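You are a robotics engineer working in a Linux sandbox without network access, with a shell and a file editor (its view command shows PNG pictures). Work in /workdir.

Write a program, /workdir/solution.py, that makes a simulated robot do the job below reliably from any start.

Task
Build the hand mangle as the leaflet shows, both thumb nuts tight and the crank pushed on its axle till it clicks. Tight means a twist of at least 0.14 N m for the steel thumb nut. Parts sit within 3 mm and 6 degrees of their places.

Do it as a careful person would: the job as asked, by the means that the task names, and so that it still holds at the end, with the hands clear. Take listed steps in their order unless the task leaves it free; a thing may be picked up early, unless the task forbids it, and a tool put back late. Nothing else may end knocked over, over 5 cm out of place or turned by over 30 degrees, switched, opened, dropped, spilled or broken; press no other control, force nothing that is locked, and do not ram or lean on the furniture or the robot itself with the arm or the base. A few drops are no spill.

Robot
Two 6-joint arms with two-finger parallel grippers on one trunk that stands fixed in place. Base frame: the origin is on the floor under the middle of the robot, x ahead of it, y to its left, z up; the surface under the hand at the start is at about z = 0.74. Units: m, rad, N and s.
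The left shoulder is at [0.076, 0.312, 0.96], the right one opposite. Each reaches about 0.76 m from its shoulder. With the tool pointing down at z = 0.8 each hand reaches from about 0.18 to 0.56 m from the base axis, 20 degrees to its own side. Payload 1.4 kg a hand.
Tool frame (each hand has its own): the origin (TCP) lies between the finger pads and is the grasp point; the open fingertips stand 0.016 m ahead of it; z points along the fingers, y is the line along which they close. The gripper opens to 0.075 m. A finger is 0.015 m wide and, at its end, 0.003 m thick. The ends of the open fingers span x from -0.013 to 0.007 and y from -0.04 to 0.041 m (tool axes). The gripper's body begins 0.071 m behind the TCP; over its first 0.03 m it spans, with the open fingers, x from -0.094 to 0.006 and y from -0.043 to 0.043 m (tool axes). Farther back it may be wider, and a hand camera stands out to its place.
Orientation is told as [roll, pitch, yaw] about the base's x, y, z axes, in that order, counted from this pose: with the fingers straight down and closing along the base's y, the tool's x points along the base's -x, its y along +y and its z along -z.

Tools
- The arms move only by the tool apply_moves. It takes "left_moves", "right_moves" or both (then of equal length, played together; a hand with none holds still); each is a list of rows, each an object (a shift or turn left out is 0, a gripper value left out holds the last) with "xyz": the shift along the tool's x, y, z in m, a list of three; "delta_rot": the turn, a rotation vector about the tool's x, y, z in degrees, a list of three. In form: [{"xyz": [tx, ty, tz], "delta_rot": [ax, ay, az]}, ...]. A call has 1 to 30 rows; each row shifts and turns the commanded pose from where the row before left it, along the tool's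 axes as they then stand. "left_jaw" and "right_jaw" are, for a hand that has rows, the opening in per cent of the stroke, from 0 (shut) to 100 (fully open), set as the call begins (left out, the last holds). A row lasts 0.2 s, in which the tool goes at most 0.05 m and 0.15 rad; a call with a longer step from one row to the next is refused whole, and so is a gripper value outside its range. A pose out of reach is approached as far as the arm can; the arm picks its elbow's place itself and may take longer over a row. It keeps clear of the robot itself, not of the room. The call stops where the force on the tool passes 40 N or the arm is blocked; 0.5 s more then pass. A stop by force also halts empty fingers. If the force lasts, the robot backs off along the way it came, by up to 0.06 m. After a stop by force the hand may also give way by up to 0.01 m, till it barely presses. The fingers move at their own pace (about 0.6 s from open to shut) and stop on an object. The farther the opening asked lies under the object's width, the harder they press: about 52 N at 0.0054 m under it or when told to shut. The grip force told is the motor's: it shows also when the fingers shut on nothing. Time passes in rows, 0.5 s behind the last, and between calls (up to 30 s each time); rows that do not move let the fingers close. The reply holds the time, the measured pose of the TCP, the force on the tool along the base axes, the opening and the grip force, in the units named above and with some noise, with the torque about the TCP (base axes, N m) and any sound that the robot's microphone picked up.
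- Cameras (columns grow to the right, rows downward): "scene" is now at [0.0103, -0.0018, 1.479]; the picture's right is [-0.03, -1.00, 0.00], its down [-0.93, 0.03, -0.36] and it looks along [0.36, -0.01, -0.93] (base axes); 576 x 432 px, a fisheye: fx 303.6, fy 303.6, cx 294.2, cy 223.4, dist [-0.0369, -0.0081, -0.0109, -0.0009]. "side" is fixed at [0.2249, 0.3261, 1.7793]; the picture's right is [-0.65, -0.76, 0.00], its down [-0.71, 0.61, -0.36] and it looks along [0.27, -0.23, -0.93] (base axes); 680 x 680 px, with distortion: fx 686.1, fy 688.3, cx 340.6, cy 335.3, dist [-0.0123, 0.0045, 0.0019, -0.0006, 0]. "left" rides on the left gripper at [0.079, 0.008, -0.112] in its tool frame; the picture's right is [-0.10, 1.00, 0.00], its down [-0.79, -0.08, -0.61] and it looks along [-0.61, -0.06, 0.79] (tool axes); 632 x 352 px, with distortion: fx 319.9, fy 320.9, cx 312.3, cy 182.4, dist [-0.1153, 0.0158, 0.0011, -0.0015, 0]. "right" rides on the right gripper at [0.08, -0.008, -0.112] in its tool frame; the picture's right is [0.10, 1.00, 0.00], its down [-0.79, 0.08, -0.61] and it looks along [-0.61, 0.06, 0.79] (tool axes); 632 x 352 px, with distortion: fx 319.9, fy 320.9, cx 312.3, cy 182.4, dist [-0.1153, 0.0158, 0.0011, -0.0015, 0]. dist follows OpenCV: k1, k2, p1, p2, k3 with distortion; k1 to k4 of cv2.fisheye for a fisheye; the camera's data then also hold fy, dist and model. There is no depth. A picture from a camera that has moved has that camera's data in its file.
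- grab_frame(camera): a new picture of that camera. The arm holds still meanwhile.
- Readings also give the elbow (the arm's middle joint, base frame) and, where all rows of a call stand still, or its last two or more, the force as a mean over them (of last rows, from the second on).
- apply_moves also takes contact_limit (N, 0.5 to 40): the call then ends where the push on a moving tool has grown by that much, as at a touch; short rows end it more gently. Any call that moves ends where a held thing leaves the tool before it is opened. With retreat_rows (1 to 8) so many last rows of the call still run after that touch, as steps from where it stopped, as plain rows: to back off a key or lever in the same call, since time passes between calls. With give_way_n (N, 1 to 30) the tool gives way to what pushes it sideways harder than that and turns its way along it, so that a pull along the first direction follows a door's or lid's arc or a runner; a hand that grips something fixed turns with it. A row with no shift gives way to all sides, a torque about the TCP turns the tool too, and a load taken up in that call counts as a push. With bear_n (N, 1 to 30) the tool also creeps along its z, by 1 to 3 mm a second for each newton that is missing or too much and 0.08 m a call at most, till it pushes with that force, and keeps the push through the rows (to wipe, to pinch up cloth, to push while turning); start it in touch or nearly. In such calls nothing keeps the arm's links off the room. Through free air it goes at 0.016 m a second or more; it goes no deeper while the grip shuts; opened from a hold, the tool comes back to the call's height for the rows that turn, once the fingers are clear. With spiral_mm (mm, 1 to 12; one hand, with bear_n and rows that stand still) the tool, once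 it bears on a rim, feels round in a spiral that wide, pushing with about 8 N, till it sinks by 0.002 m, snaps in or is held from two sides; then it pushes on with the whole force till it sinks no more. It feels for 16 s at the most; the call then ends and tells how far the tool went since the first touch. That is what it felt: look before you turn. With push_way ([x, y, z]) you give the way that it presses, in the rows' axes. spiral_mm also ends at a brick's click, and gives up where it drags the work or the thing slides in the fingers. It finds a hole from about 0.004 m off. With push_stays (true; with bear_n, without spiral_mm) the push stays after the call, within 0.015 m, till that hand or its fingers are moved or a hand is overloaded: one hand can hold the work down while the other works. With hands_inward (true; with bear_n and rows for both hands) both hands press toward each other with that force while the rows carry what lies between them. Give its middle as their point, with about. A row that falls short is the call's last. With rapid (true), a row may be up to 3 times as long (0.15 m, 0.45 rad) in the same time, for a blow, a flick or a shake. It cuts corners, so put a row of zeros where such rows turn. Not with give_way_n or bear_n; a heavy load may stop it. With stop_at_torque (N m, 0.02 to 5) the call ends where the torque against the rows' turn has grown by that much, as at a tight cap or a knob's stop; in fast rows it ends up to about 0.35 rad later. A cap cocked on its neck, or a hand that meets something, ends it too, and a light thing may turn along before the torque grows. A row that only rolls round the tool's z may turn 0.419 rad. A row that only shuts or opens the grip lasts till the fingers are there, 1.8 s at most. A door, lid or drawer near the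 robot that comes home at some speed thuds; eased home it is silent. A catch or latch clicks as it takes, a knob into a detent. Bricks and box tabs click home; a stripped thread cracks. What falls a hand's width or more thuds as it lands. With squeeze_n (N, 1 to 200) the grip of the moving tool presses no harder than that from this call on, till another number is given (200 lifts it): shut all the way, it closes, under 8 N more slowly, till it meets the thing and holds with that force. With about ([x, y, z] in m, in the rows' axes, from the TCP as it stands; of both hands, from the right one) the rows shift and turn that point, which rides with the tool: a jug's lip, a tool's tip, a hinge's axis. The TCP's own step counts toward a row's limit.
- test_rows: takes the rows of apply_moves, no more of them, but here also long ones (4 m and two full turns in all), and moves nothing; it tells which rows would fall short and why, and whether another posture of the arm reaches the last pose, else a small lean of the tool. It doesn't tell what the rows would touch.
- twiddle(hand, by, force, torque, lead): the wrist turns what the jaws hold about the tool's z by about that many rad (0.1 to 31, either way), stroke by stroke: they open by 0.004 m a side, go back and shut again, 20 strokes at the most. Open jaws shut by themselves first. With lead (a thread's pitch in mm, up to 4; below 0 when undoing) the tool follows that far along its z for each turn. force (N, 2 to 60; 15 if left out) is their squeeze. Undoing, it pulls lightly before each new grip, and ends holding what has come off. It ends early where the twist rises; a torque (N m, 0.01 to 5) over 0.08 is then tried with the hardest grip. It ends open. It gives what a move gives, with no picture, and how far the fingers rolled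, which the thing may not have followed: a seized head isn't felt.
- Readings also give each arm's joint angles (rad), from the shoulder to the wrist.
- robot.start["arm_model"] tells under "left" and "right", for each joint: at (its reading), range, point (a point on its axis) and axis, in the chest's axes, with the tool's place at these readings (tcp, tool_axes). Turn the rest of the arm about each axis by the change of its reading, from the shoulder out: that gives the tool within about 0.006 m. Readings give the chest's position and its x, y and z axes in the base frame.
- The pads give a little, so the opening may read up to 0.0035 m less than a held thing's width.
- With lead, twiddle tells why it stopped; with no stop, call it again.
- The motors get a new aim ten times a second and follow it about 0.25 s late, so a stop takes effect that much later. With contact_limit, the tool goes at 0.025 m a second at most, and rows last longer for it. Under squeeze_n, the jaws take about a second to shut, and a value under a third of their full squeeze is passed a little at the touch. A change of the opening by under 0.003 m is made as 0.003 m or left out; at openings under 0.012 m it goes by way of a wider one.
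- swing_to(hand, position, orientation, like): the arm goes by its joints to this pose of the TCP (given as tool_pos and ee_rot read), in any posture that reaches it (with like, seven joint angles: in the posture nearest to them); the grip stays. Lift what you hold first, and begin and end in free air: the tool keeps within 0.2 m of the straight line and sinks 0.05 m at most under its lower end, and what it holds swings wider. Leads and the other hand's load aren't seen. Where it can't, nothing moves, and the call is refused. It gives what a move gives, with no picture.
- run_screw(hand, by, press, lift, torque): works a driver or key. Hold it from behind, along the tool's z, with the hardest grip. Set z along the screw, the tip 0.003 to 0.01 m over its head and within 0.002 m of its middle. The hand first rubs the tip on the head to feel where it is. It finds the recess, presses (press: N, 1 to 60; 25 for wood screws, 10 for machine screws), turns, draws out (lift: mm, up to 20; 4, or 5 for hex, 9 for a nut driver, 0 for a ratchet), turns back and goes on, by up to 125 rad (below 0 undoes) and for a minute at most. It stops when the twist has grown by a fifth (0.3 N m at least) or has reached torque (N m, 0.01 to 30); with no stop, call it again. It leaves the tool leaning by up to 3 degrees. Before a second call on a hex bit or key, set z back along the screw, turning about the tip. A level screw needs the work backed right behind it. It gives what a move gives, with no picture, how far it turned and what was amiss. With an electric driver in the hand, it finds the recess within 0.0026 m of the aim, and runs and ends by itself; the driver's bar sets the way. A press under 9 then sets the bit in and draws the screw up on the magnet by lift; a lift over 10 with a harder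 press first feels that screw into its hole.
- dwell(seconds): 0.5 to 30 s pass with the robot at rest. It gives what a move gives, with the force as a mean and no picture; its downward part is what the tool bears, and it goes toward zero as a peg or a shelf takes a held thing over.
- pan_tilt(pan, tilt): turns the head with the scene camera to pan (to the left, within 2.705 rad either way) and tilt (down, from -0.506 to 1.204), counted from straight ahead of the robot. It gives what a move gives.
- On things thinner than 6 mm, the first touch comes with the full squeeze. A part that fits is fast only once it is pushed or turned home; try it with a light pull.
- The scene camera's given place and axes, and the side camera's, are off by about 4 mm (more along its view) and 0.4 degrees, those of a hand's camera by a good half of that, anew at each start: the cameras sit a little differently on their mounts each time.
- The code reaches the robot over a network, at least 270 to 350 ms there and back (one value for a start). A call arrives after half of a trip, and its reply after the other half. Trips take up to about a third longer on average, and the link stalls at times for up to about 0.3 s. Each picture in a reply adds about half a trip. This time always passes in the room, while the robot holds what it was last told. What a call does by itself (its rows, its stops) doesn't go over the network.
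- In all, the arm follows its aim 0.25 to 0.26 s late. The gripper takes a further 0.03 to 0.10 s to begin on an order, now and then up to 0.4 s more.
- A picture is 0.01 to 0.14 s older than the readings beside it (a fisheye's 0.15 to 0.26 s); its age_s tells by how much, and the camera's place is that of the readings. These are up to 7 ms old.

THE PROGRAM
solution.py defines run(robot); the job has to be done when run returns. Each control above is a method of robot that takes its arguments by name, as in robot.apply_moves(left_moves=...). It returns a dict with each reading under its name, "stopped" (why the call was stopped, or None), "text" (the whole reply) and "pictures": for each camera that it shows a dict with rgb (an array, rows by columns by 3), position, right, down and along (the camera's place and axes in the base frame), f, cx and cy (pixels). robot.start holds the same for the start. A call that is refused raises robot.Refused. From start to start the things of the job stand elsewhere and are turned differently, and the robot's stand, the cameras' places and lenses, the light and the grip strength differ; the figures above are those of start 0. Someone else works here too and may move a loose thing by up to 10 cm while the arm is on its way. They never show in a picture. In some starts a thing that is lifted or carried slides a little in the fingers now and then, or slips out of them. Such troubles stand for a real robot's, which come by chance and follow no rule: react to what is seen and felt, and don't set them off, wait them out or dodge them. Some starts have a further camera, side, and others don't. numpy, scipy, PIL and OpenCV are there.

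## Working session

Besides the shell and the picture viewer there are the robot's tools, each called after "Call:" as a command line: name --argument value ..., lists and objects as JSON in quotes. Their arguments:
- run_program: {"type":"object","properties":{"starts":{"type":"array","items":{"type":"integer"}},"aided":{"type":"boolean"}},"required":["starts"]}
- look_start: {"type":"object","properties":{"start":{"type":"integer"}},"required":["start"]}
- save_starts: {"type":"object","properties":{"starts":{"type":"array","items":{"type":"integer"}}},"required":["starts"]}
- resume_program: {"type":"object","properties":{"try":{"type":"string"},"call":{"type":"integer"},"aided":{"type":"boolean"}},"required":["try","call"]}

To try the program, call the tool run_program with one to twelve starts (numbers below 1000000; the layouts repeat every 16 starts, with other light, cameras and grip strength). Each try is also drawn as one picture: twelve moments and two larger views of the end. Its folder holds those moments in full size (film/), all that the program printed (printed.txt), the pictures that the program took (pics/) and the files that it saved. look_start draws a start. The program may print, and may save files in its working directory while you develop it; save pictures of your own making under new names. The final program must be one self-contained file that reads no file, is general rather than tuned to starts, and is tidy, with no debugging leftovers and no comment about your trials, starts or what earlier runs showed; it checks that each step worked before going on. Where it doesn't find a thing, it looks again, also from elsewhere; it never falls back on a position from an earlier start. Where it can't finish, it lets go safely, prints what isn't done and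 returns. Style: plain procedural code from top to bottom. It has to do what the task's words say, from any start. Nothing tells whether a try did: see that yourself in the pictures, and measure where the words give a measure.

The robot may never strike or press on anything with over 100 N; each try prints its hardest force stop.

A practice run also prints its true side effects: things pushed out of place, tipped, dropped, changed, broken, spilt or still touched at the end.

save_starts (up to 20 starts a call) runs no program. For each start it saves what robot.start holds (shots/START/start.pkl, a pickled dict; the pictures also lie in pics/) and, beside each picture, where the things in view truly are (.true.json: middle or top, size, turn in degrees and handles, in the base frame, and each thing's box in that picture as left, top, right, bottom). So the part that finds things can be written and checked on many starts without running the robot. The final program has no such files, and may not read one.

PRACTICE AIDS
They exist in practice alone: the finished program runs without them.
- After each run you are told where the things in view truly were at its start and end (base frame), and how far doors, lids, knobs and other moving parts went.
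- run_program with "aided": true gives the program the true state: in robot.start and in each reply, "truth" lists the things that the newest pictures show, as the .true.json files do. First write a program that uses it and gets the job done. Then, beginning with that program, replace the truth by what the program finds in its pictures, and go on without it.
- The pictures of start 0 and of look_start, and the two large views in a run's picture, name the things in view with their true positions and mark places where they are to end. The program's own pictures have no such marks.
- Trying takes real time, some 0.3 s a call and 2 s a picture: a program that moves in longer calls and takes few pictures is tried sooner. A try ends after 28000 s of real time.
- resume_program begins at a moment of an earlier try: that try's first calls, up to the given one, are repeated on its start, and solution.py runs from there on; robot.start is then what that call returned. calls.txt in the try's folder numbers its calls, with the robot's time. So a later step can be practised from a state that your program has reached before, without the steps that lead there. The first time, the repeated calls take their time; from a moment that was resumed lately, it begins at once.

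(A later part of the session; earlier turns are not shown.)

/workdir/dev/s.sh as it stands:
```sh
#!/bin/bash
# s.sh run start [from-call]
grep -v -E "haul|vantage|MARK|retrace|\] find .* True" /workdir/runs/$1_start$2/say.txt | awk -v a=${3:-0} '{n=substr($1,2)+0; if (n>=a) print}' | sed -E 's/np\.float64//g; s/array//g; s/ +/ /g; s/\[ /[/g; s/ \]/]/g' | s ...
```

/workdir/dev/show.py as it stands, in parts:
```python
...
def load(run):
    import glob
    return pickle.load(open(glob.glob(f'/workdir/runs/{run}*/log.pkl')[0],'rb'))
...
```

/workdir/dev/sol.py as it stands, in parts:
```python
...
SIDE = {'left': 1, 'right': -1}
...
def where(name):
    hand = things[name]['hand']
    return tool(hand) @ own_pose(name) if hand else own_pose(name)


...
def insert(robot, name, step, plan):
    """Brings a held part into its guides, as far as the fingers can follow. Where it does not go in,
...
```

```bash
cd /workdir; for s in 16 22 18 21 30 24; do echo "== $s"; dev/s.sh 017 $s | awk '/PLAN 9 |PLAN 10 /{p=1} /PLAN 11 /{p=0} p' | grep -v "pick True\|poke\|push" | cut -c1-170 | head -42; done
```

```text
== 16
[690 1801s] PLAN 9 buffer_2 left score 1.14 w 20 drop 0.0 lean 20 20
[706 1843s] lined [0.2 0. 14.1] 0.2 [0.51, 0.63] true [-0.5 89.5 141.] yaw -156.0 tilt 0 e [-0.2 7.8 0.1]
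[711 1855s] sink 2.2 [0.1 -0.4 1.5] 0.4
[718 1861s] RELEASE buffer_2 True 2.4 true [-0.5 89.5 129.] yaw -156.0 tilt 1 e [-0.3 7.7 0.3]
[718 1861s] PLAN 10 buffer_1 right score 1.20 w 20 drop 0.0 lean 0 0
[733 1903s] lined [-0.5 -0.5 12.7] 0.8 [0.57, 0.86] true [-7. -104.5 139.] yaw 123.0 tilt 1 e [6.1 6.9 0.7]
[734 1908s] sink 0.0 [-0.7 -0.1 0.] 0.7
[741 1916s] RELEASE buffer_1 True 0.9 true [-7. -104.5 127.] yaw 124.0 tilt 2 e [6.1 7.6 0.1]
== 22
[458 1092s] PLAN 9 buffer_2 left score 0.39 w 20 drop 0.0 lean 10 10
[458 1092s] watch failed staging_plan ValueError('cannot convert float NaN to integer')
[474 1140s] laid [-136.5 150.4 8.] true [-136.5 150.5 8.] yaw 108.0 tilt 0 e [-0.1 -0.1 0.]
[474 1140s] PLAN 9 buffer_2 left score 1.20 w 20 drop 0.0 lean 10 10
[489 1176s] lined [-0.3 -0.4 14.4] 0.5 [0.62, 0.78] true [-0.2 97.4 141.] yaw 121.0 tilt 0 e [-0.6 -0.5 0.4]
[491 1181s] sink 1.0 [-0.7 0.7 1.] 1.0
[498 1188s] RELEASE buffer_2 True 1.9 true [-1.2 97.3 128.] yaw 120.0 tilt 1 e [-0.5 0.2 -0.2]
[498 1188s] PLAN 10 buffer_1 right score 1.22 w 20 drop 0.0 lean 0 0
[515 1235s] lined [-0.2 -0.7 13.7] 0.7 [0.88] true [-0.8 -97.7 140.] yaw -47.0 tilt 0 e [0. -0.3 0.7]
[518 1243s] sink 1.1 [-1. -0.1 0.8] 1.0
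[525 1250s] RELEASE buffer_1 True 0.4 true [0.1 -96.6 127.] yaw -47.0 tilt 0 e [0. -0.5 0.]
== 18
[824 2022s] PLAN 9 buffer_1 left score 1.20 w 20 drop 0.0 lean 0 0
[844 2074s] lined [0.1 0.5 13.2] 0.5 [0.63, 0.8] true [-1.3 98.3 140.] yaw -56.0 tilt 1 e [0.2 0.3 0.2]
[847 2081s] sink -0.3 [0.6 0.6 -0.3] 0.9
[854 2088s] RELEASE buffer_1 True 1.4 true [-0.3 98.4 127.] yaw -56.0 tilt 0 e [-0.8 -0.2 0.1]
[854 2088s] PLAN 10 buffer_2 right score 1.01 w 20 drop 0.0 lean 10 10
[881 2162s] lined [-0.1 0.5 16.8] 0.5 [0.54, 0.72] true [0.1 -96.6 143.] yaw -148.0 tilt 2 e [-1.2 -0. 0.8]
[887 2176s] sink -1.3 [-0.9 -1. -1.3] 1.4
[894 2182s] RELEASE buffer_2 True 1.4 true [-0.8 -97.7 127.] yaw -149.0 tilt 2 e [-0.3 0.2 0.5]
== 21
[579 1494s] PLAN 9 buffer_2 left score 0.85 w 20 drop 0.0 lean 40 40
[594 1542s] lined [-0.6 0.2 14.4] 0.7 [0.39, 0.81] true [-1.3 98.3 141.] yaw -110.0 tilt 4 e [0.2 -0.9 0.4]
[599 1554s] sink 3.1 [0.9 -0.6 2.4] 1.1
[606 1565s] sink -0.2 [0.4 0.5 -0.7] 0.7
[613 1573s] RELEASE buffer_2 True 0.4 true [0.8 97.5 128.] yaw -107.0 tilt 10 e [-0.6 -0.6 -0.7]
[613 1573s] PLAN 10 buffer_1 right score 1.14 w 20 drop 0.0 lean 0 0
[633 1628s] lined [0.1 0.3 17.9] 0.3 [0.44, 0.96] true [0.1 -96.6 144.] yaw -22.0 tilt 1 e [-0.8 -0.9 0.9]
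[639 1642s] sink 2.4 [0.8 -1.1 1.7] 1.4
[646 1649s] RELEASE buffer_1 True 0.4 true [-0.9 -96.7 129.] yaw -21.0 tilt 3 e [0.8 -0.4 -1.6]
== 30
[729 1730s] PLAN 9 buffer_1 left score 1.20 w 20 drop 0.0 lean 0 0
[749 1786s] lined [0.3 0.1 15.3] 0.3 [0.55, 0.84] true [0.8 97.5 142.] yaw -128.0 tilt 0 e [-0.9 0.9 0.3]
[753 1796s] sink 5.6 [0.5 -0.2 5.1] 0.6
[775 1844s] lined [-0.9 0. 0.] [-2.4 0.6 16.] 2.4 [0.62, 0.68] true [-2.3 98.2 143.] yaw -119.0 tilt 4 e [-0.5 0.7 0.]
[777 1849s] sink 12.6 [-3.1 0.1 12.3] 3.2
[784 1860s] lined [-0.6 -0.6 0.] [-0.1 -0.3 16.] 0.3 [0.77, 0.79] true [-0.2 97.4 142.] yaw -119.0 tilt 1 e [-0.3 0.6 1.]
[786 1865s] sink 16.3 [-0.2 -0.5 15.9] 0.5
[796 1880s] lined [0. 1.5 0.] [0.2 1.3 18.1] 1.3 [0.8, 0.76] true [0.7 98.5 144.] yaw -119.0 tilt 1 e [-1.1 1.1 1.1]
[798 1885s] sink 16.8 [-0.3 1.1 16.4] 1.2
[805 1895s] lined [-0.9 -1.2 0.] [-0.4 -1.1 16.3] 1.2 [0.78, 0.81] true [-0.1 96.4 143.] yaw -119.0 tilt 2 e [-0.9 0.8 0.3]
[807 1900s] sink 16.5 [-0.8 -1. 16.1] 1.3
[818 1918s] lined [1.8 -0.3 0.] [1.6 -0.8 17.] 1.8 [0.8, 0.66] true [1.9 96.6 143.] yaw -119.0 tilt 1 e [-0.9 0.9 1.]
[820 1924s] sink 16.7 [1.6 -1. 16.3] 2.0
[832 1946s] lined [-1.2 0.9 0.] [-0.6 1.2 16.7] 1.4 [0.77, 0.91] true [-0.3 98.4 143.] yaw -119.0 tilt 3 e [-1. 1. 0.7]
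[834 1951s] sink 16.4 [-0.9 1.5 16.] 1.8
[841 1961s] lined [-1.5 -0.9 0.] [-1.4 -0.2 16.7] 1.4 [0.74, 0.89] true [-1.2 97.3 143.] yaw -119.0 tilt 3 e [-0.9 0.5 0.7]
[843 1966s] sink 16.9 [-1.7 0. 16.5] 1.7
[846 1969s] Stopped in try_step does not go in
[848 1972s] putting buffer_1 [-112.2 100.8 0.1] [0. -0. 1.]
[853 1988s] Stopped in lay_down does not come down
[855 1991s] putting buffer_1 [-112.2 100.8 0.1] [0. -0. 1.]
[859 1999s] Stopped in lay_down does not come down
[861 2002s] putting buffer_1 [-112.2 100.8 0.1] [0. -0. 1.]
[865 2011s] Stopped in lay_down does not come down
[867 2014s] putting buffer_1 [-112.2 100.8 0.1] [0. -0. 1.]
[871 2022s] Stopped in lay_down does not come down
[876 2030s] freed
[876 2030s] PLAN 9 buffer_1 right score 0.92 w 20 drop 0.0 lean 41 40
[880 2046s] come_to failed buffer_1 [-117.2 103.2 27.5]
[880 2046s] pick False o 34.0
[880 2046s] PLAN 9 buffer_1 right score 0.93 w 20 drop 0.0 lean 41 40
[912 2133s] lined [-1.1 3.5 14.4] 3.7 [0.29, 0.36] true [-10.2 97.4 143.] yaw 123.0 tilt 3 e [8.6 3.8 -1.6]
[914 2139s] sink 13.9 [1.7 9.2 13.5] 9.5
[926 2164s] lined [-0.6 0.1 14.5] 0.6 [0.36, 0.36] true [-10.9 94.3 144.] yaw 123.0 tilt 3 e [9.9 3.5 -2.5]
[928 2170s] sink 14.1 [3.2 4.3 13.8] 5.5
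[949 2219s] lined [0.9 0. 0.] [1.8 4.3 21.6] 4.7 [0.35, 0.31] true [-15.9 93.8 144.] yaw 124.0 tilt 5 e [17.4 8.2 4.6]
[951 2226s] sink 22.8 [10.3 8.9 22.4] 14.2
[959 2241s] grip looks wrong true [-12.9 94.1 146.] yaw 124.0 tilt 17 e [17.1 7. 5.]
[959 2241s] Stopped in line_up the part does not look right
[961 2248s] putting buffer_1 [-16. -330. 10.1] [-1. 0. 0.]
[964 2258s] grip looks wrong true [-13.7 -329.3 61.] yaw 73.0 tilt 108 e [5.5 -1.1 -17.9]
[970 2269s] laid [-21.6 -331.5 9.9] true [-23.4 -332.4 13.] yaw 99.0 tilt 89 e [1.8 0.8 -3.1]
== 24
[953 2314s] PLAN 9 buffer_1 left score 1.09 w 20 drop 0.0 lean 1 0
[973 2368s] lined [0.6 -0.8 18.4] 1.0 [0.63, 0.84] true [0.9 96.5 145.] yaw -164.0 tilt 1 e [-1.1 0.6 0.4]
[978 2380s] sink 0.3 [-1.2 0.8 0.3] 1.5
[992 2412s] does not sit buffer_1 4.1 [-1.8 98.2 130.3] true [-1.2 97.3 130.] yaw -164.0 tilt 1 e [-0.7 0.9 0.3]
[992 2412s] RELEASE buffer_1 False False true [-1.2 97.3 130.] yaw -164.0 tilt 1 e [-0.7 0.9 0.3]
[992 2412s] PLAN 9 buffer_1 left score 1.05 w 20 drop 0.0 lean 3 0
[1013 2467s] lined [0.2 -0.7 16.4] 0.8 [0.47, 0.66] true [0.9 96.5 143.] yaw -164.0 tilt 6 e [-1.4 0.8 0.4]
[1015 2473s] sink 12.2 [4. 0.7 11.9] 4.1
[1021 2480s] lined [-0.3 0.6 0.] [-0. 0.4 15.3] 0.4 [0.44, 0.55] true [0.7 98.5 143.] yaw -163.0 tilt 12 e [-1.4 0.1 -0.7]
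[1023 2486s] sink 13.8 [-0.6 1.2 13.4] 1.4
[1030 2497s] lined [-1.5 0. 0.] [-0.8 -0.3 15.5] 0.9 [0.47, 0.57] true [-0.2 97.4 142.] yaw -163.0 tilt 12 e [-1.4 0.3 0.5]
[1032 2504s] sink 14.9 [-0.5 -0.8 14.6] 0.9
[1039 2514s] lined [1.2 0.9 0.] [1.2 1.3 14.7] 1.8 [0.51, 0.58] true [1.7 98.6 141.] yaw -163.0 tilt 12 e [-1.2 0.7 0.7]
[1041 2521s] sink 14.3 [1.9 1.6 13.9] 2.5
[1047 2528s] lined [-0.9 1.5 0.] [-0.8 1.5 14.6] 1.8 [0.51, 0.53] true [-0.4 99.4 141.] yaw -163.0 tilt 13 e [-1.1 0.2 0.6]
[1049 2534s] sink 9.8 [3.5 -1. 9.4] 3.7
[1066 2569s] lined [1.5 -0.9 0.] [1.5 -2. 15.8] 2.5 [0.83, 0.44] true [2. 95.6 143.] yaw -163.0 tilt 3 e [-1.4 0.3 -0.2]
[1068 2575s] sink 13.1 [5.8 -2.6 12.8] 6.4
[1085 2607s] lined [-0.6 -1.8 0.] [-1.1 -1.9 13.8] 2.2 [0.65, 0.35] true [0. 95.4 141.] yaw -161.0 tilt 11 e [-1.9 0.8 -0.2]
[1087 2614s] sink 8.0 [4. -0.4 7.6] 4.3
[1108 2659s] lined [1.8 -0.3 0.] [4.8 -1.3 21.4] 5.0 [0.41, 0.32] true [-7. 95.7 144.] yaw -156.0 tilt 17 e [11. 1.5 4.4]
[1110 2665s] sink 17.1 [12.6 -2.4 16.7] 13.3
[1113 2669s] Stopped in try_step does not go in
[1115 2672s] putting buffer_1 [-78.9 178. 10.1] [1. -0.3 0.]
[1118 2684s] Stopped in lay_down out of reach
[1120 2688s] putting buffer_1 [-76. 207.1 10.1] [1. 0. 0.]
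[1128 2703s] laid [-80.8 204.4 10.4] true [-78.9 205.8 10.] yaw -6.0 tilt 104 e [-1.8 -1.4 0.4]
[1128 2703s] freed
[1128 2703s] PLAN 9 buffer_1 left score -5.16 w 20 drop 0.0 lean 27 60
[1128 2703s] STAGE buffer_1 [-80.8 204.4 10.4] up [1. -0. 0.1] ('left', 6.0, ([-80. , 214. , 10.1]), ([-1., 0., 0.]), 7, 10)
[1131 2714s] come_to failed buffer_1 [-78.5 207.3 10.4]
[1131 2714s] pick False o 34.5
[1131 2714s] PLAN 9 buffer_1 left score 1.03 w 20 drop 0.0 lean 15 70
[1139 2736s] pick False o 33.9
[1139 2736s] OUT OF TIME
```

```bash
cd /workdir; for s in 16 17 18 19 20 21 22 24 26 27 29 30; do dev/s.sh 017 $s | grep -E "does not sit|Stopped|STOPPED|TROUBLE|REFUSED|pick False|come_to failed|looks wrong" | grep -v "torque grew" | sed "s/^/$s /" | cut -c1-165; done | awk '{k=$1" "$4" "$5" "$6" "$7" "$8; n[k]++; if (n[k]<=2) print}' | head -120
```

```text
16 [746 1930s] Stopped in come_to held back
17 [430 1029s] come_to failed upper_bearing_2 False
17 [430 1029s] pick False o 40.0
17 [431 1031s] Stopped in find held back
17 [437 1039s] Stopped in find held back
17 [462 1093s] does not sit upper_roller 3.2 [0.6 -8.7 98.3] true [0.1 -10.1 98.] yaw -6.0 tilt 90 e [0.6 1.4 0.3]
18 [58 183s] come_to failed apron False
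18 [58 183s] pick False o 53.1
18 [162 447s] come_to failed nut_2 [-200.6 -329.2 8.5]
18 [162 447s] pick False o 38.2
18 [165 458s] come_to failed nut_2 False
18 [165 458s] pick False o 38.2
18 [197 544s] STOPPED apply_moves stopped in row 5 (right hand): the held thing left the tool
18 [197 544s] Stopped in pick stopped in row 5 (right hand): the held thing left the tool
18 [553 1378s] Stopped in try_step does not go in
18 [940 2299s] STOPPED apply_moves stopped in row 15 (left hand): the held thing left the tool
18 [940 2299s] Stopped in lay_down stopped in row 15 (left hand): the held thing left the tool
19 [257 724s] Stopped in lay_down does not come down
21 [138 429s] come_to failed nut_1 False
21 [138 429s] pick False o 39.6
21 [510 1338s] STOPPED apply_moves stopped in row 11 (left hand): the held thing left the tool
21 [510 1338s] Stopped in try_step stopped in row 11 (left hand): the held thing left the tool
21 [654 1676s] STOPPED apply_moves stopped in row 6 (left hand): the held thing left the tool
21 [654 1676s] Stopped in pick stopped in row 6 (left hand): the held thing left the tool
22 [175 435s] Stopped in try_step the part has slid too far
24 [125 362s] Stopped in lay_down does not come down
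24 [226 601s] STOPPED apply_moves stopped in row 6 (right hand): the held thing left the tool
24 [226 601s] Stopped in pick stopped in row 6 (right hand): the held thing left the tool
24 [415 1043s] Stopped in line_up out of reach
24 [900 2198s] Stopped in try_step off course
24 [992 2412s] does not sit buffer_1 4.1 [-1.8 98.2 130.3] true [-1.2 97.3 130.] yaw -164.0 tilt 1 e [-0.7 0.9 0.3]
24 [1113 2669s] Stopped in try_step does not go in
24 [1118 2684s] Stopped in lay_down out of reach
24 [1131 2714s] come_to failed buffer_1 [-78.5 207.3 10.4]
24 [1131 2714s] pick False o 34.5
24 [1139 2736s] pick False o 33.9
26 [94 273s] STOPPED apply_moves stopped in row 9 (right hand): the held thing left the tool
26 [94 273s] Stopped in lay_down stopped in row 9 (right hand): the held thing left the tool
26 [151 432s] Stopped in drag_board no hold on the board
26 [162 457s] Stopped in drag_board no hold on the board
27 [106 287s] Stopped in lay_down does not come down
27 [126 336s] Stopped in lay_down does not come down
29 [71 211s] STOPPED apply_moves stopped in row 8 (right hand): the force on the tool passed its limit at 44 N
29 [71 211s] Stopped in drag_board stopped in row 8 (right hand): the force on the tool passed its limit at 44 N
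29 [87 246s] STOPPED apply_moves stopped in row 6 (right hand): the force on the tool passed its limit at 42 N
29 [87 246s] Stopped in drag_board stopped in row 6 (right hand): the force on the tool passed its limit at 42 N
29 [103 282s] Stopped in drag_board no hold on the board
29 [114 309s] Stopped in drag_board no hold on the board
30 [173 465s] does not sit pan 7.8 [0.9 -3.4 32.9] true [0.6 -6.1 34.] yaw -96.0 tilt 2 e [0.2 2.7 -1.1]
30 [176 478s] come_to failed pan [1.2 -12.1 32.9]
30 [176 478s] pick False o 69.7
30 [455 1113s] does not sit lower_roller 16.0 [0.2 -0.9 72.2] true [0.2 -2.1 72.] yaw 174.0 tilt 94 e [-0.1 1.1 0.2]
30 [683 1620s] Stopped in try_step does not go in
30 [846 1969s] Stopped in try_step does not go in
30 [853 1988s] Stopped in lay_down does not come down
30 [859 1999s] Stopped in lay_down does not come down
30 [880 2046s] come_to failed buffer_1 [-117.2 103.2 27.5]
30 [880 2046s] pick False o 34.0
30 [959 2241s] grip looks wrong true [-12.9 94.1 146.] yaw 124.0 tilt 17 e [17.1 7. 5.]
30 [959 2241s] Stopped in line_up the part does not look right
30 [964 2258s] grip looks wrong true [-13.7 -329.3 61.] yaw 73.0 tilt 108 e [5.5 -1.1 -17.9]
30 [1003 2349s] does not sit buffer_2 3.3 [-1. 97.3 124.1] true [0. 95.4 124.] yaw 168.0 tilt 0 e [-1. 1.9 0.1]
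30 [1014 2380s] does not sit upper_bearing_1 0.8 [-0.3 98. 114.4] true [0.3 -98.6 114.] yaw -96.0 tilt 3 e [-0.6 196.6 0.4]
30 [1037 2458s] does not sit upper_roller 3.2 [-0.9 -8.2 98.3] true [-0.9 -10.2 98.] yaw -6.0 tilt 90 e [0.1 2. 0.3]
```

```bash
cd /workdir; for s in 16 18 21 19; do echo "== $s"; dev/s.sh 017 $s | awk '/DRAG/{exit} {print}' | grep -v "pick True\|SHORT" | cut -c1-175 | head -34; done
```

```text
== 16
[131 406s] find nut_2 False False None
[215 643s] STAGE apron [0.2 -255.1 27.6] up [0. -0. 1.] ('right', 5.2, ([-8., -170., 0.]), ([0., 0., 1.]), 30, 30)
[229 673s] laid [-6.8 -172.4 27.9] true [-4. -172. 28.] yaw 0.0 tilt 0 e [-2.8 -0.4 -0.1]
[229 673s] STAGE lower_bearing_2 [-246.9 40. 9.6] up [-0. -0. 1.] ('right', 6.4, ([-168., -330., 0.]), ([0., 0., 1.]), 0, 0)
[243 711s] laid [-169.6 -330.8 9.4] true [-170. -331. 9.] yaw 180.0 tilt 0 e [0.4 0.2 0.4]
[335 987s] find nut_2 False False None
[350 1031s] STAGE nut_2 [-130.5 -395.9 0.2] up [-0.1 0.8 0.6] ('right', 6.1, ([-136., -170., 0.]), ([0., 0., 1.]), 25, 30)
[365 1068s] laid [-135.7 -173.1 8.5] true [-141.9 -174.9 8.] yaw -70.0 tilt 0 e [6.2 1.8 0.5]
== 18
[39 120s] STAGE pan [93.3 -349.2 9.] up [0. -0. 1.] ('right', 4.7, ([-136., 182., 0.]), ([0., 0., 1.]), 30, 30)
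[55 170s] laid [-130.4 179.2 8.9] true [-130. 179. 9.] yaw 29.0 tilt 0 e [-0.4 0.2 -0.1]
[55 170s] STAGE apron [1.1 -254.9 27.8] up [0. -0. 1.] ('right', 7.0, ([-72., -330., 0.]), ([0., 0., 1.]), 20, 20)
[58 183s] come_to failed apron False
[58 183s] pick False o 53.1
[69 207s] STAGE apron [0.9 -256.1 27.9] up [0. -0. 1.] ('right', 7.0, ([-72., -330., 0.]), ([0., 0., 1.]), 20, 20)
[83 236s] laid [-73. -333. 27.8] true [-74. -333. 28.] yaw 0.0 tilt 0 e [1. 0. -0.2]
[83 236s] STAGE upper_bearing_1 [-263.2 -62.5 8.] up [-0.6 0. 0.8] ('right', 6.4, ([-104., -170., 0.]), ([0., 0., 1.]), 34, 0)
[97 272s] laid [-106.2 -173.5 13.9] true [-106. -173. 14.] yaw 90.0 tilt 0 e [-0.2 -0.5 -0.1]
[97 272s] STAGE upper_bearing_2 [-265.8 -12.7 7.4] up [0. 0.5 0.9] ('right', 6.3, ([-40., -170., 0.]), ([0., 0., 1.]), 35, 20)
[112 314s] laid [-40.3 -172.1 13.9] true [-40. -172. 14.] yaw -90.0 tilt 0 e [-0.3 -0.1 -0.1]
[112 314s] STAGE lower_bearing_2 [-261.2 173.2 4.] up [0.6 0. 0.8] ('left', 5.7, ([-195.3, 301.9, 13.]), ([1., 0., -0.]), 11, 40)
[128 359s] laid [-201.3 311.3 13.] true [-200. 311. 13.] yaw -150.0 tilt 90 e [-1.3 0.3 -0.]
[128 359s] STAGE nut_1 [-189. -312.2 8.5] up [-0. 0. 1.] ('right', 6.7, ([56., -202., 0.]), ([0., 0., 1.]), 40, 40)
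[144 400s] laid [56. -200.9 8.5] true [55. -201. 8.] yaw 67.0 tilt 0 e [1. 0.1 0.5]
[144 400s] STAGE nut_2 [-269.5 -279.3 -2.5] up [-0. -0. 1.] ('right', 6.2, ([-200. , -324. , 4.2]), ([-0.7, 0. , 0.7]), 10, 35)
[159 438s] laid [-201.6 -330.9 10.3] true [-201. -334. 11.] yaw 10.0 tilt 45 e [-0.6 3.1 -0.7]
[159 438s] STAGE nut_2 [-201.6 -330.9 10.3] up [-0.7 0. 0.7] ('right', 6.3, ([56., -330., 0.]), ([0., 0., 1.]), 15, 30)
[162 447s] come_to failed nut_2 [-200.6 -329.2 8.5]
[162 447s] pick False o 38.2
[162 447s] STAGE nut_2 [-200.6 -329.2 8.5] up [-0. -0. 1.] ('right', 5.3, ([-195.8, -322.6, 12.]), ([-1., 0., 0.]), 60, 30)
[165 458s] come_to failed nut_2 False
[165 458s] pick False o 38.2
[174 484s] STAGE nut_2 [-200.9 -334.8 10.2] up [-0.2 -0.7 0.7] ('right', 5.5, ([-191.5, -330. , 12.]), ([-1., 0., 0.]), 35, 10)
[190 524s] laid [-201. -325.3 12.2] true [-202. -325. 13.] yaw 90.0 tilt 90 e [1. -0.3 -0.8]
[190 524s] STAGE nut_2 [-201. -325.3 12.2] up [-1. -0. -0.] ('right', 4.8, ([-200. , -336. , 4.2]), ([-0.7, 0. , 0.7]), 20, 25)
[197 544s] STOPPED apply_moves stopped in row 5 (right hand): the held thing left the tool
[197 544s] Stopped in pick stopped in row 5 (right hand): the held thing left the tool
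[198 546s] freed
[203 555s] STAGE nut_2 [-199. -325.2 11.9] up [-0.8 0.5 -0.] ('right', 4.5, ([-200. , -336. , 4.2]), ([-0.7, 0. , 0.7]), 50, 5)
[217 590s] laid [-202.2 -330.3 10.2] true [-202. -330. 11.] yaw 22.0 tilt 45 e [-0.2 -0.3 -0.8]
[217 590s] STAGE buffer_2 [-58.6 -384.6 8.2] up [0. -0. 1.] ('right', 6.5, ([-200., -266., 0.]), ([0., 0., 1.]), 0, 0)
[231 625s] laid [-200.7 -264.7 8.] true [-201. -264. 8.] yaw -68.0 tilt 0 e [0.3 -0.7 0.]
[231 625s] STAGE nut_2 [-202. -330.3 10.3] up [-0.7 -0. 0.7] ('right', 5.1, ([-200., -170., 0.]), ([0., 0., 1.]), 45, 0)
== 21
[71 233s] STAGE apron [0.2 -255.2 27.8] up [0. -0. 1.] ('right', 5.2, ([-8., -170., 0.]), ([0., 0., 1.]), 10, 10)
[85 272s] laid [-10.5 -172. 27.8] true [-10. -172. 28.] yaw 0.0 tilt 0 e [-0.5 -0. -0.2]
[85 272s] STAGE upper_bearing_2 [-275.1 217.3 3.] up [-0. 0. 1.] ('left', 6.4, ([-104., 214., 0.]), ([0., 0., 1.]), 20, 20)
[100 313s] laid [-105.3 214.7 13.9] true [-105. 214. 14.] yaw 0.0 tilt 0 e [-0.3 0.7 -0.1]
[100 313s] STAGE lower_bearing_2 [-248. 30.8 9.4] up [-0. 0. 1.] ('right', 6.5, ([-72., -330., 0.]), ([0., 0., 1.]), 10, 10)
[116 360s] laid [-72.8 -329.7 9.4] true [-73. -329. 9.] yaw 150.0 tilt 0 e [0.2 -0.7 0.4]
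[116 360s] STAGE nut_1 [-265.5 -187.9 1.2] up [-1. 0.1 -0.] ('left', 5.8, ([-203. , -260.8, 4.2]), ([-0.7, 0. , 0.7]), 8, 45)
[133 409s] laid [-197.5 -267.6 10.3] true [-199. -267. 11.] yaw 40.0 tilt 45 e [1.5 -0.6 -0.7]
[133 409s] STAGE nut_1 [-197.5 -267.6 10.3] up [-0.7 0. 0.7] ('right', 5.4, ([-195.8, -258.6, 12.]), ([-1., 0., 0.]), 25, 20)
[138 429s] come_to failed nut_1 False
[138 429s] pick False o 39.6
[145 445s] STAGE nut_1 [-198.4 -267.8 10.2] up [-0.4 0.6 0.7] ('right', 5.4, ([-195.8, -258.6, 12.]), ([-1., 0., 0.]), 25, 20)
[159 481s] laid [-195.1 -272.1 12.4] true [-195. -272. 12.] yaw -33.0 tilt 90 e [-0.1 -0.1 0.4]
[159 481s] STAGE nut_1 [-195.1 -272.1 12.4] up [-1. 0. -0.] ('right', 5.5, ([56., -298., 0.]), ([0., 0., 1.]), 42, 50)
[174 526s] laid [57.2 -298.4 8.5] true [56. -299. 8.] yaw 89.0 tilt 0 e [1.2 0.6 0.5]
[174 526s] STAGE nut_2 [-259.4 -125. 1.4] up [0.9 -0.2 0.3] ('right', 5.5, ([-203. , -260.8, 4.2]), ([-0.7, 0. , 0.7]), 19, 35)
[188 566s] laid False None
[191 574s] STAGE nut_2 [-205. -270.6 12.1] up [-0.8 0.5 -0.] ('right', 5.2, ([-195.8, -258.6, 12.]), ([-1., 0., 0.]), 19, 20)
[205 607s] laid [-196.5 -270.5 12.] true [-195. -271. 12.] yaw -31.0 tilt 90 e [-1.5 0.5 0.]
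[205 607s] STAGE nut_2 [-196.5 -270.5 12.] up [-1. -0. -0.] ('right', 4.8, ([-200., -266., 0.]), ([0., 0., 1.]), 40, 50)
[220 649s] laid [-206.8 -274.5 7.9] true [-209. -278. 8.] yaw 105.0 tilt 0 e [2.2 3.5 -0.1]
[220 649s] STAGE buffer_2 [-269.8 -324.4 -2.4] up [-0. -0. 1.] ('right', 6.4, ([-200., -170., 0.]), ([0., 0., 1.]), 10, 10)
[234 685s] laid [-199.6 -170.4 8.] true [-200. -170. 8.] yaw 122.0 tilt 0 e [0.4 -0.4 0.]
== 19
[167 502s] STAGE buffer_1 [-248.5 57.9 8.] up [0. 0. 1.] ('left', 6.8, ([-136., 150., 0.]), ([0., 0., 1.]), 0, 0)
[182 546s] laid [-136.8 148.3 7.4] true [-137. 149. 8.] yaw 47.0 tilt 0 e [0.2 -0.7 -0.6]
[182 546s] STAGE buffer_2 [-277.9 -168.8 -3.] up [-0. 0. 1.] ('right', 6.6, ([-200., -266., 0.]), ([0., 0., 1.]), 0, 0)
[197 587s] laid [-199.7 -266. 8.] true [-200. -266. 8.] yaw 22.0 tilt 180 e [0.3 0. 0.]
[211 620s] STAGE apron [-278.4 451.7 16.9] up [-0. 0. 1.] None
```

```bash
cd /workdir/dev; cat > /tmp/c.py <<'E'
import sys; sys.path.insert(0,'/workdir/dev')
import sol,numpy as np,pickle,warnings
warnings.simplefilter('ignore')
from sol import *
np.set_printoptions(precision=0,suppress=True,linewidth=200)
C=pickle.load(open('/tmp/calls.pkl','rb'))
A=[]
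for s in (16,17,18,19,20,21,22,24,26,27,30):
  for h in SIDE:
    rows=[]
    for c in C:
        if c['s']!=s or c['h']!=h or c.get('swing') or c['call']>240: continue
        if c['stopped'] or c['short'] or len(c['rows'])<9 or not (c['grip']<3 or c['o']<.002): continue
        qs=c['qs'];d=qs[-1]-qs[-6];mono=(np.diff(qs[-6:],axis=0)*d>=-1e-6).all(0)&(np.abs(d)>.012)
        lag=(c['q']-qs[-1])*1e3
        rows.append([np.where(mono&(d<0),lag,np.nan),np.where(mono&(d>0),lag,np.nan)])
    m=np.nanmedian(rows,axis=0);A.append(m)
    print(s,h[0],'centre',m.mean(0),'half',(m[0]-m[1])/2)
print(np.nanmedian(A,axis=0))
E
python3 /tmp/c.py
```

```text
16 l centre [ 0. -0.  3.  3. -1.  0.] half [ 5. 21. 13. 14. 12. 12.]
16 r centre [ 2. -1.  3. -1.  0.  0.] half [ 3. 21. 15.  8. 12. 14.]
17 l centre [ 1. -0. -1.  3.  1. -1.] half [ 6. 18. 11.  8. 14. 12.]
17 r centre [-0. -2.  4.  1. -1. -1.] half [ 5. 20. 16. 14. 13. 12.]
18 l centre [-1.  1.  2.  2. -2. -2.] half [ 2. 18. 16. 10. 11.  8.]
18 r centre [2. 1. 2. 7. 0. 0.] half [ 5. 18. 12. 10. 14.  9.]
19 l centre [-0. -1.  3.  0.  2.  1.] half [ 5. 18. 12.  9.  9. 15.]
19 r centre [ 1.  1.  1.  0.  1. -0.] half [ 4. 18. 13. 11. 10. 13.]
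20 l centre [-0.  1. nan nan -0. -0.] half [ 6. 21. nan nan 14. 10.]
20 r centre [ 1. -0.  4. -3.  1. -1.] half [ 4. 19. 14. 12. 13. 10.]
21 l centre [-1. -3.  4. -0.  0.  1.] half [ 3. 16. 13. 11. 13. 12.]
21 r centre [-1.  0.  2.  0.  0. -1.] half [ 5. 19. 13. 11. 13. 11.]
22 l centre [-1. -3.  4. -3.  3. -0.] half [ 6. 19. 15. 12. 15. 12.]
22 r centre [ 2.  2.  1.  1.  1. -1.] half [ 2. 23. 11. 14. 10. 11.]
24 l centre [ 1. -1.  3.  0. -3. -0.] half [ 5. 18. 14. 10. 14. 11.]
24 r centre [ 2. -1.  5.  1. -2.  0.] half [ 6. 19. 15. 11. 14. 13.]
26 l centre [-2.  3. -4. -3.  6.  1.] half [ 5. 12. 13. 10.  8. 11.]
26 r centre [ 0. -1.  3.  0.  0.  0.] half [ 4. 19. 14. 14. 11. 12.]
27 l centre [-0. -2.  3. -0. -2. -3.] half [ 3. 20. 14. 12. 12. 11.]
27 r centre [-0. -0.  6. -3.  1.  1.] half [ 4. 18. 13. 11. 13. 13.]
30 l centre [ 1. -4.  5. -1.  2. -1.] half [ 3. 19. 11. 11. 11.  9.]
30 r centre [ 1. -1.  3. -2. -0. -2.] half [ 3. 19. 15. 14. 13. 10.]
[[  5.  18.  17.  11.  13.  11.]
 [ -4. -19. -11. -11. -13. -12.]]
```

```bash
cd /workdir/dev; grep -n "SAG\|DRAG" ../src/*.py *.py | grep -v "^sol.py\|'DRAG'" | cut -c1-150; cat sub.py; cat t_p.py; sed -n 1,200p ../src/b_shapes.py | grep -n "BOARD_X\|TABLE_X\|ROOM\|UNKNOWN\|APRON_ZONE\|LEAFLET" 
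```

```text
../src/c_belief.py:16:SAG = np.array([2, 2, -4, 12, 1, 8]) * 1e-3
../src/c_belief.py:17:DRAG = np.array([7, 20, 13, 10, 10, 10]) * 1e-3
../src/c_belief.py:36:        arms[hand] = dict(q=q, aim=q, seen_at=q, opening=start[hand + '_opening'], lag=np.array([SAG + DRAG, SAG - DRAG]),
../src/e_moving.py:224:    usual = np.array([SAG + DRAG, SAG - DRAG])[way[j], j]
mock.py:18:        s.q[h]=np.clip(s.q[h],a+S.SAG-S.DRAG,a+S.SAG+S.DRAG)
t_u.py:11:        rows.append((q-r['aims'][hand]-SAG)*1e3)
t_v.py:14:        out.append((inverse(hand,read_tool(r['reply'],hand))[0]-inverse(hand,T)[0]-SAG)*1e3)
def sub(path, old, new):
    path='/workdir/'+path
    s=open(path).read(); assert s.count(old)==1,(path,old,s.count(old)); open(path,'w').write(s.replace(old,new))
def cut(path, first, upto, new):
    """replace from the text first up to (not including) the text upto"""
    path='/workdir/'+path
    s=open(path).read(); assert s.count(first)==1,(path,first,s.count(first)); a=s.index(first); b=s.index(upto,a+1) if upto else len(s); open(path,'w').write(s[:a]+new+s[b:])
"""state of a run at a call, for planning tests"""
import sys,logs,sol,time
from sol import *
np.set_printoptions(precision=2,suppress=True,linewidth=200)
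def at_call(run,start,call):
    L=logs.read(run,start);begin(L[0]['reply'])
    r=[r for r in L if r['kind'] in('picture','mark') and r['call']<=call][-1];logs.restore(r['state']);return L
def tell():
    print({n:(middle(n)[:2]*1e3).round().astype(int).tolist() for n in loose()})
78:BOARD_X, BOARD_Y, TABLE_X, TABLE_Z = (-249, 99), (-384.5, 361.3), -285, -11
84:    P = [box(BOARD_X, BOARD_Y, (TABLE_Z, 0), 'brown')]
166:LEAFLET = hull([(x + z * .25, y, z) for x in (122, 300) for y in (-290, 330) for z in (-11, 320)], 'white')
167:ROOM = shape([box((-280, 900), (-900, 900), (-60, TABLE_Z), 'wood'), LEAFLET,
169:UNKNOWN = shape([box((-290, 120), (-460, 400), (-11, 35), 'white')], step=900)
170:APRON_ZONE = shape([box((-23, 23), (-78, 78), (0, 59), 'wood')], step=900)
```

```bash
cd /workdir; cat src/b_shapes.py | sed -n 60,174p
```

```text
    return dict(pieces=pieces, edges=E, V=V, mid=mid, radius=np.linalg.norm(V - mid, axis=1).max())


def skin(pieces, step):
    """Points all over the pieces' surfaces, about step mm apart."""
    P = [c['V'] for c in pieces]
    for corners in np.concatenate([c['faces'] for c in pieces]):
        n = int(np.linalg.norm(corners - np.roll(corners, 1, 0), axis=1).max() / MM / step * 2) + 1
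        w = grid(np.arange(n + 1), np.arange(n + 1))
        w = w[w.sum(1) <= n] / n
        P.append(np.c_[w, 1 - w.sum(1)] @ corners)
    P = np.vstack(P)
    P = P[outside(pieces, P) > -1e-5]
    P = P[np.argsort(-np.linalg.norm(P - P.mean(0), axis=1))]
    return P[np.unique(np.floor(P / MM / step + .5), axis=0, return_index=True)[1]]


BOTH = (1, -1)
BOARD_X, BOARD_Y, TABLE_X, TABLE_Z = (-249, 99), (-384.5, 361.3), -285, -11
FRAME_JIGS, ROLLER_JIGS, APRON_JIG, BAR_JIG = (-20, 55), (341, 277), -255, (-190, -10)
STUD_X, STUD_Y, STUD_TOP, BASE_TOP, FRAME_TOP, SOCKET_X = 17.5, 97, 160, 22, 116, -55


def board_shape():
    P = [box(BOARD_X, BOARD_Y, (TABLE_Z, 0), 'brown')]
    for s in BOTH:
        P += [box((x + 9 * s, x + 15.8 * s), (171, 219), (0, 12), 'wood') for x in FRAME_JIGS]
        P += [box((-65 + 52 * e, -65 + 68 * e), (y + 16.4 * s, y + 21.3 * s), (0, 8), 'wood')
              for y in ROLLER_JIGS for e in BOTH]
        P += [box((-15 + 61 * s, -15 + 68.6 * s), (-30, 30), (0, 7), 'wood'),
              box((-45, 15), (131.2 * s, 138.7 * s), (0, 7), 'wood'),
              box((-35, 35), (APRON_JIG + 6.6 * s, APRON_JIG + 13.4 * s), (0, 12.2), 'wood')]
    return shape(P, step=4)


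def base_shape():
    P = [box((-75, 44), (-129, 129), (0, BASE_TOP), 'wood', 9)]
    for s in BOTH:
        P += [hull([(x, STUD_Y * s + e * y, BASE_TOP + z) for x in (-27, 27)
                    for y, z in ((8.6, 0), (14, 0), (14, 6), (10.4, 6), (8.6, 3))], 'green', 1) for e in BOTH]
        P += [box((28.8 * s, 31.5 * s), (-50, 50), (BASE_TOP, 27), 'wood', 1),
              box((SOCKET_X + 6.7 * s, SOCKET_X + 12.9 * s), (-58, 58), (BASE_TOP, 36), 'wood'),
              box((SOCKET_X - 6.7, SOCKET_X + 6.7), (50.7 * s, 58 * s), (BASE_TOP, 36), 'wood'),
              rod([(3, BASE_TOP), (3.1, STUD_TOP - 2), (1.8, STUD_TOP)], 'steel', (STUD_X * s, STUD_Y * s))]
    return shape(P)


def frame_shape():
    P = [box((7.2 * s, 28 * s), (-7.8, 7.8), (0, 94), 'green') for s in BOTH]
    return shape(P + [box((-7.2, 7.2), (-7.8, 7.8), (0, 22), 'green')], [(3.7, 94, (STUD_X, 0), 2, 1)], 2)


def bearing_shape(colour, upper):
    """An H of two flanges and a web with a V groove; the upper one is upside down and has a pin."""
    P = []
    cheek = ((13, 0), (9.8, 0), (8.5, 3), (8.5, 15.7), (9.8, 18.7), (13, 18.7))
    for s in BOTH:
        parts = [[(s * x, y, z) for y in (-13, 13) for x, z in ((0, 0), (5.3, 0), (6.6, 3), (6.6, 18.7), (0, 12.1))]]
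        parts += [[(s * x, e * y, z) for y, z in cheek for x in (13, 6.6 if z else 5.3)] for e in BOTH]
        P += [hull([(x, y, 18.7 - z if upper else z) for x, y, z in part], colour) for part in parts]
    if upper:
        P.append(rod([(4, 18.7), (4, 25.7), (2.5, 27.7)], colour))
    return shape(P, step=1.5)


def roller_shape(colour, long_end):
    return shape([rod([(17, -83), (17, 83)], colour, axis=1)] +
                 [rod([(6, 83 * s), (6, (end - 1.5) * s), (4.5, end * s)], 'steel', axis=1)
                  for s, end in ((1, 115), (-1, long_end))], step=2.5)


def pan_shape():
    P = [box((-26.2, 26.2), (-79.2, 79.2), (0, 1.5), 'grey')]
    corner = ((26.2, 76.8), (27.8, 76.8), (26.6, 79.6), (23.8, 80.8), (23.8, 79.2))
    for s in BOTH:
        P += [box((26.2 * s, 27.8 * s), (-76.8, 76.8), (0, 18), 'grey'), box((-23.8, 23.8), (79.2 * s, 80.8 * s), (0, 18), 'grey')]
        P += [hull([(s * x, e * y, z) for x, y in corner for z in (0, 18)], 'grey', 3) for e in BOTH]
    return shape(P)


def finger_shape(s):
    knuckle = [(x, s * y, -11) for x in (-26, 6.5) for y in (0, 7.5)]
    tip = [(x, s * y, 16) for x in (-6.5, 6.5) for y in (0, 2.8)]
    root = [(x, s * y, z) for x in (-72, 6.5) for y in (4.4, 25) for z in (-53, -62)]
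    return shape([hull(tip + knuckle, 'black'), hull(knuckle + root, 'black', 3)])


SHAPES = dict(
    board=board_shape(), base=base_shape(), frame=frame_shape(), pan=pan_shape(),
    lower_bearing=bearing_shape('brass', False), upper_bearing=bearing_shape('black', True),
    lower_roller=roller_shape('cream', 115), upper_roller=roller_shape('blue', 138),
    buffer=shape([rod([(8.9, 0), (10.1, 6), (10.1, 10), (8.9, 16)], 'red')],
                 [(4.6, 16, (0, 0), 2, 1), (4.6, 0, (0, 0), 2, -1)], 1.5),
    bar=shape([box((-27, 27), (-112, 112), (0, 14), 'wood')],
              [(3.8, 14, (STUD_X * s, STUD_Y * s), 2, 1) for s in BOTH]),
    nut=shape([rod([(6, 0), (6, 6)], 'steel'), rod([(12, 6), (12, 17)], 'steel')],
              [(3.3, 17, (0, 0), 2, 1), (3.3, 0, (0, 0), 2, -1)], 1.5),
    apron=shape([box((-6, 6), (-50, 50), (0, 47.5), 'wood'), box((-19.7, 19.7), (-74.7, 74.7), (47.5, 55.7), 'wood', 1)]),
    crank=shape([rod([(12, 0), (12, -21)], 'red', axis=1), box((-11.6, 11.6), (-18.4, -11.7), (-71.4, -9.6), 'red', 1),
                 rod([(12, -18.4), (12, -58), (10, -60)], 'wood', (-60, 0), 1)], [(7.6, 0, (0, 0), 1, 1)], 2))
FINGERS = {s: finger_shape(s) for s in BOTH}
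PALM = shape([box((-94, 8), (-48, 48), (-101, -64), 'black')], step=50)
WRIST = shape([rod([(40, -101), (52, -150), (52, -260)], 'black', (-44, 0)), box((0, 100), (-18, 18), (-140, -104), 'black')], step=900)
FOREARM = shape([hull([(x, y, x / 4 + z) for x in (-40, 290) for y in (-48, 48) for z in (-55, 55)], 'white')], step=900)
HAND_ZONE = shape([box((-130, 135), (-88, 88), (-290, -65), 'white'),
                   hull([*grid((-130, 45), (-88, 88), [-65]), *grid((-40, 40), (-70, 70), [45])], 'white')], step=900)
LEAFLET = hull([(x + z * .25, y, z) for x in (122, 300) for y in (-290, 330) for z in (-11, 320)], 'white')
ROOM = shape([box((-280, 900), (-900, 900), (-60, TABLE_Z), 'wood'), LEAFLET,
              box((-280, 400), (-900, -500), (-11, 45), 'white')], step=900)
UNKNOWN = shape([box((-290, 120), (-460, 400), (-11, 35), 'white')], step=900)
APRON_ZONE = shape([box((-23, 23), (-78, 78), (0, 59), 'wood')], step=900)
TRUNK = shape([box((-200, 170), (-440, 440), (787, 864), 'black'), box((-200, 70), (-80, 80), (0, 1600), 'black')] +
              [box((0, 116), (252 * s, 348 * s), (840, 1010), 'black') for s in BOTH], step=900)
```

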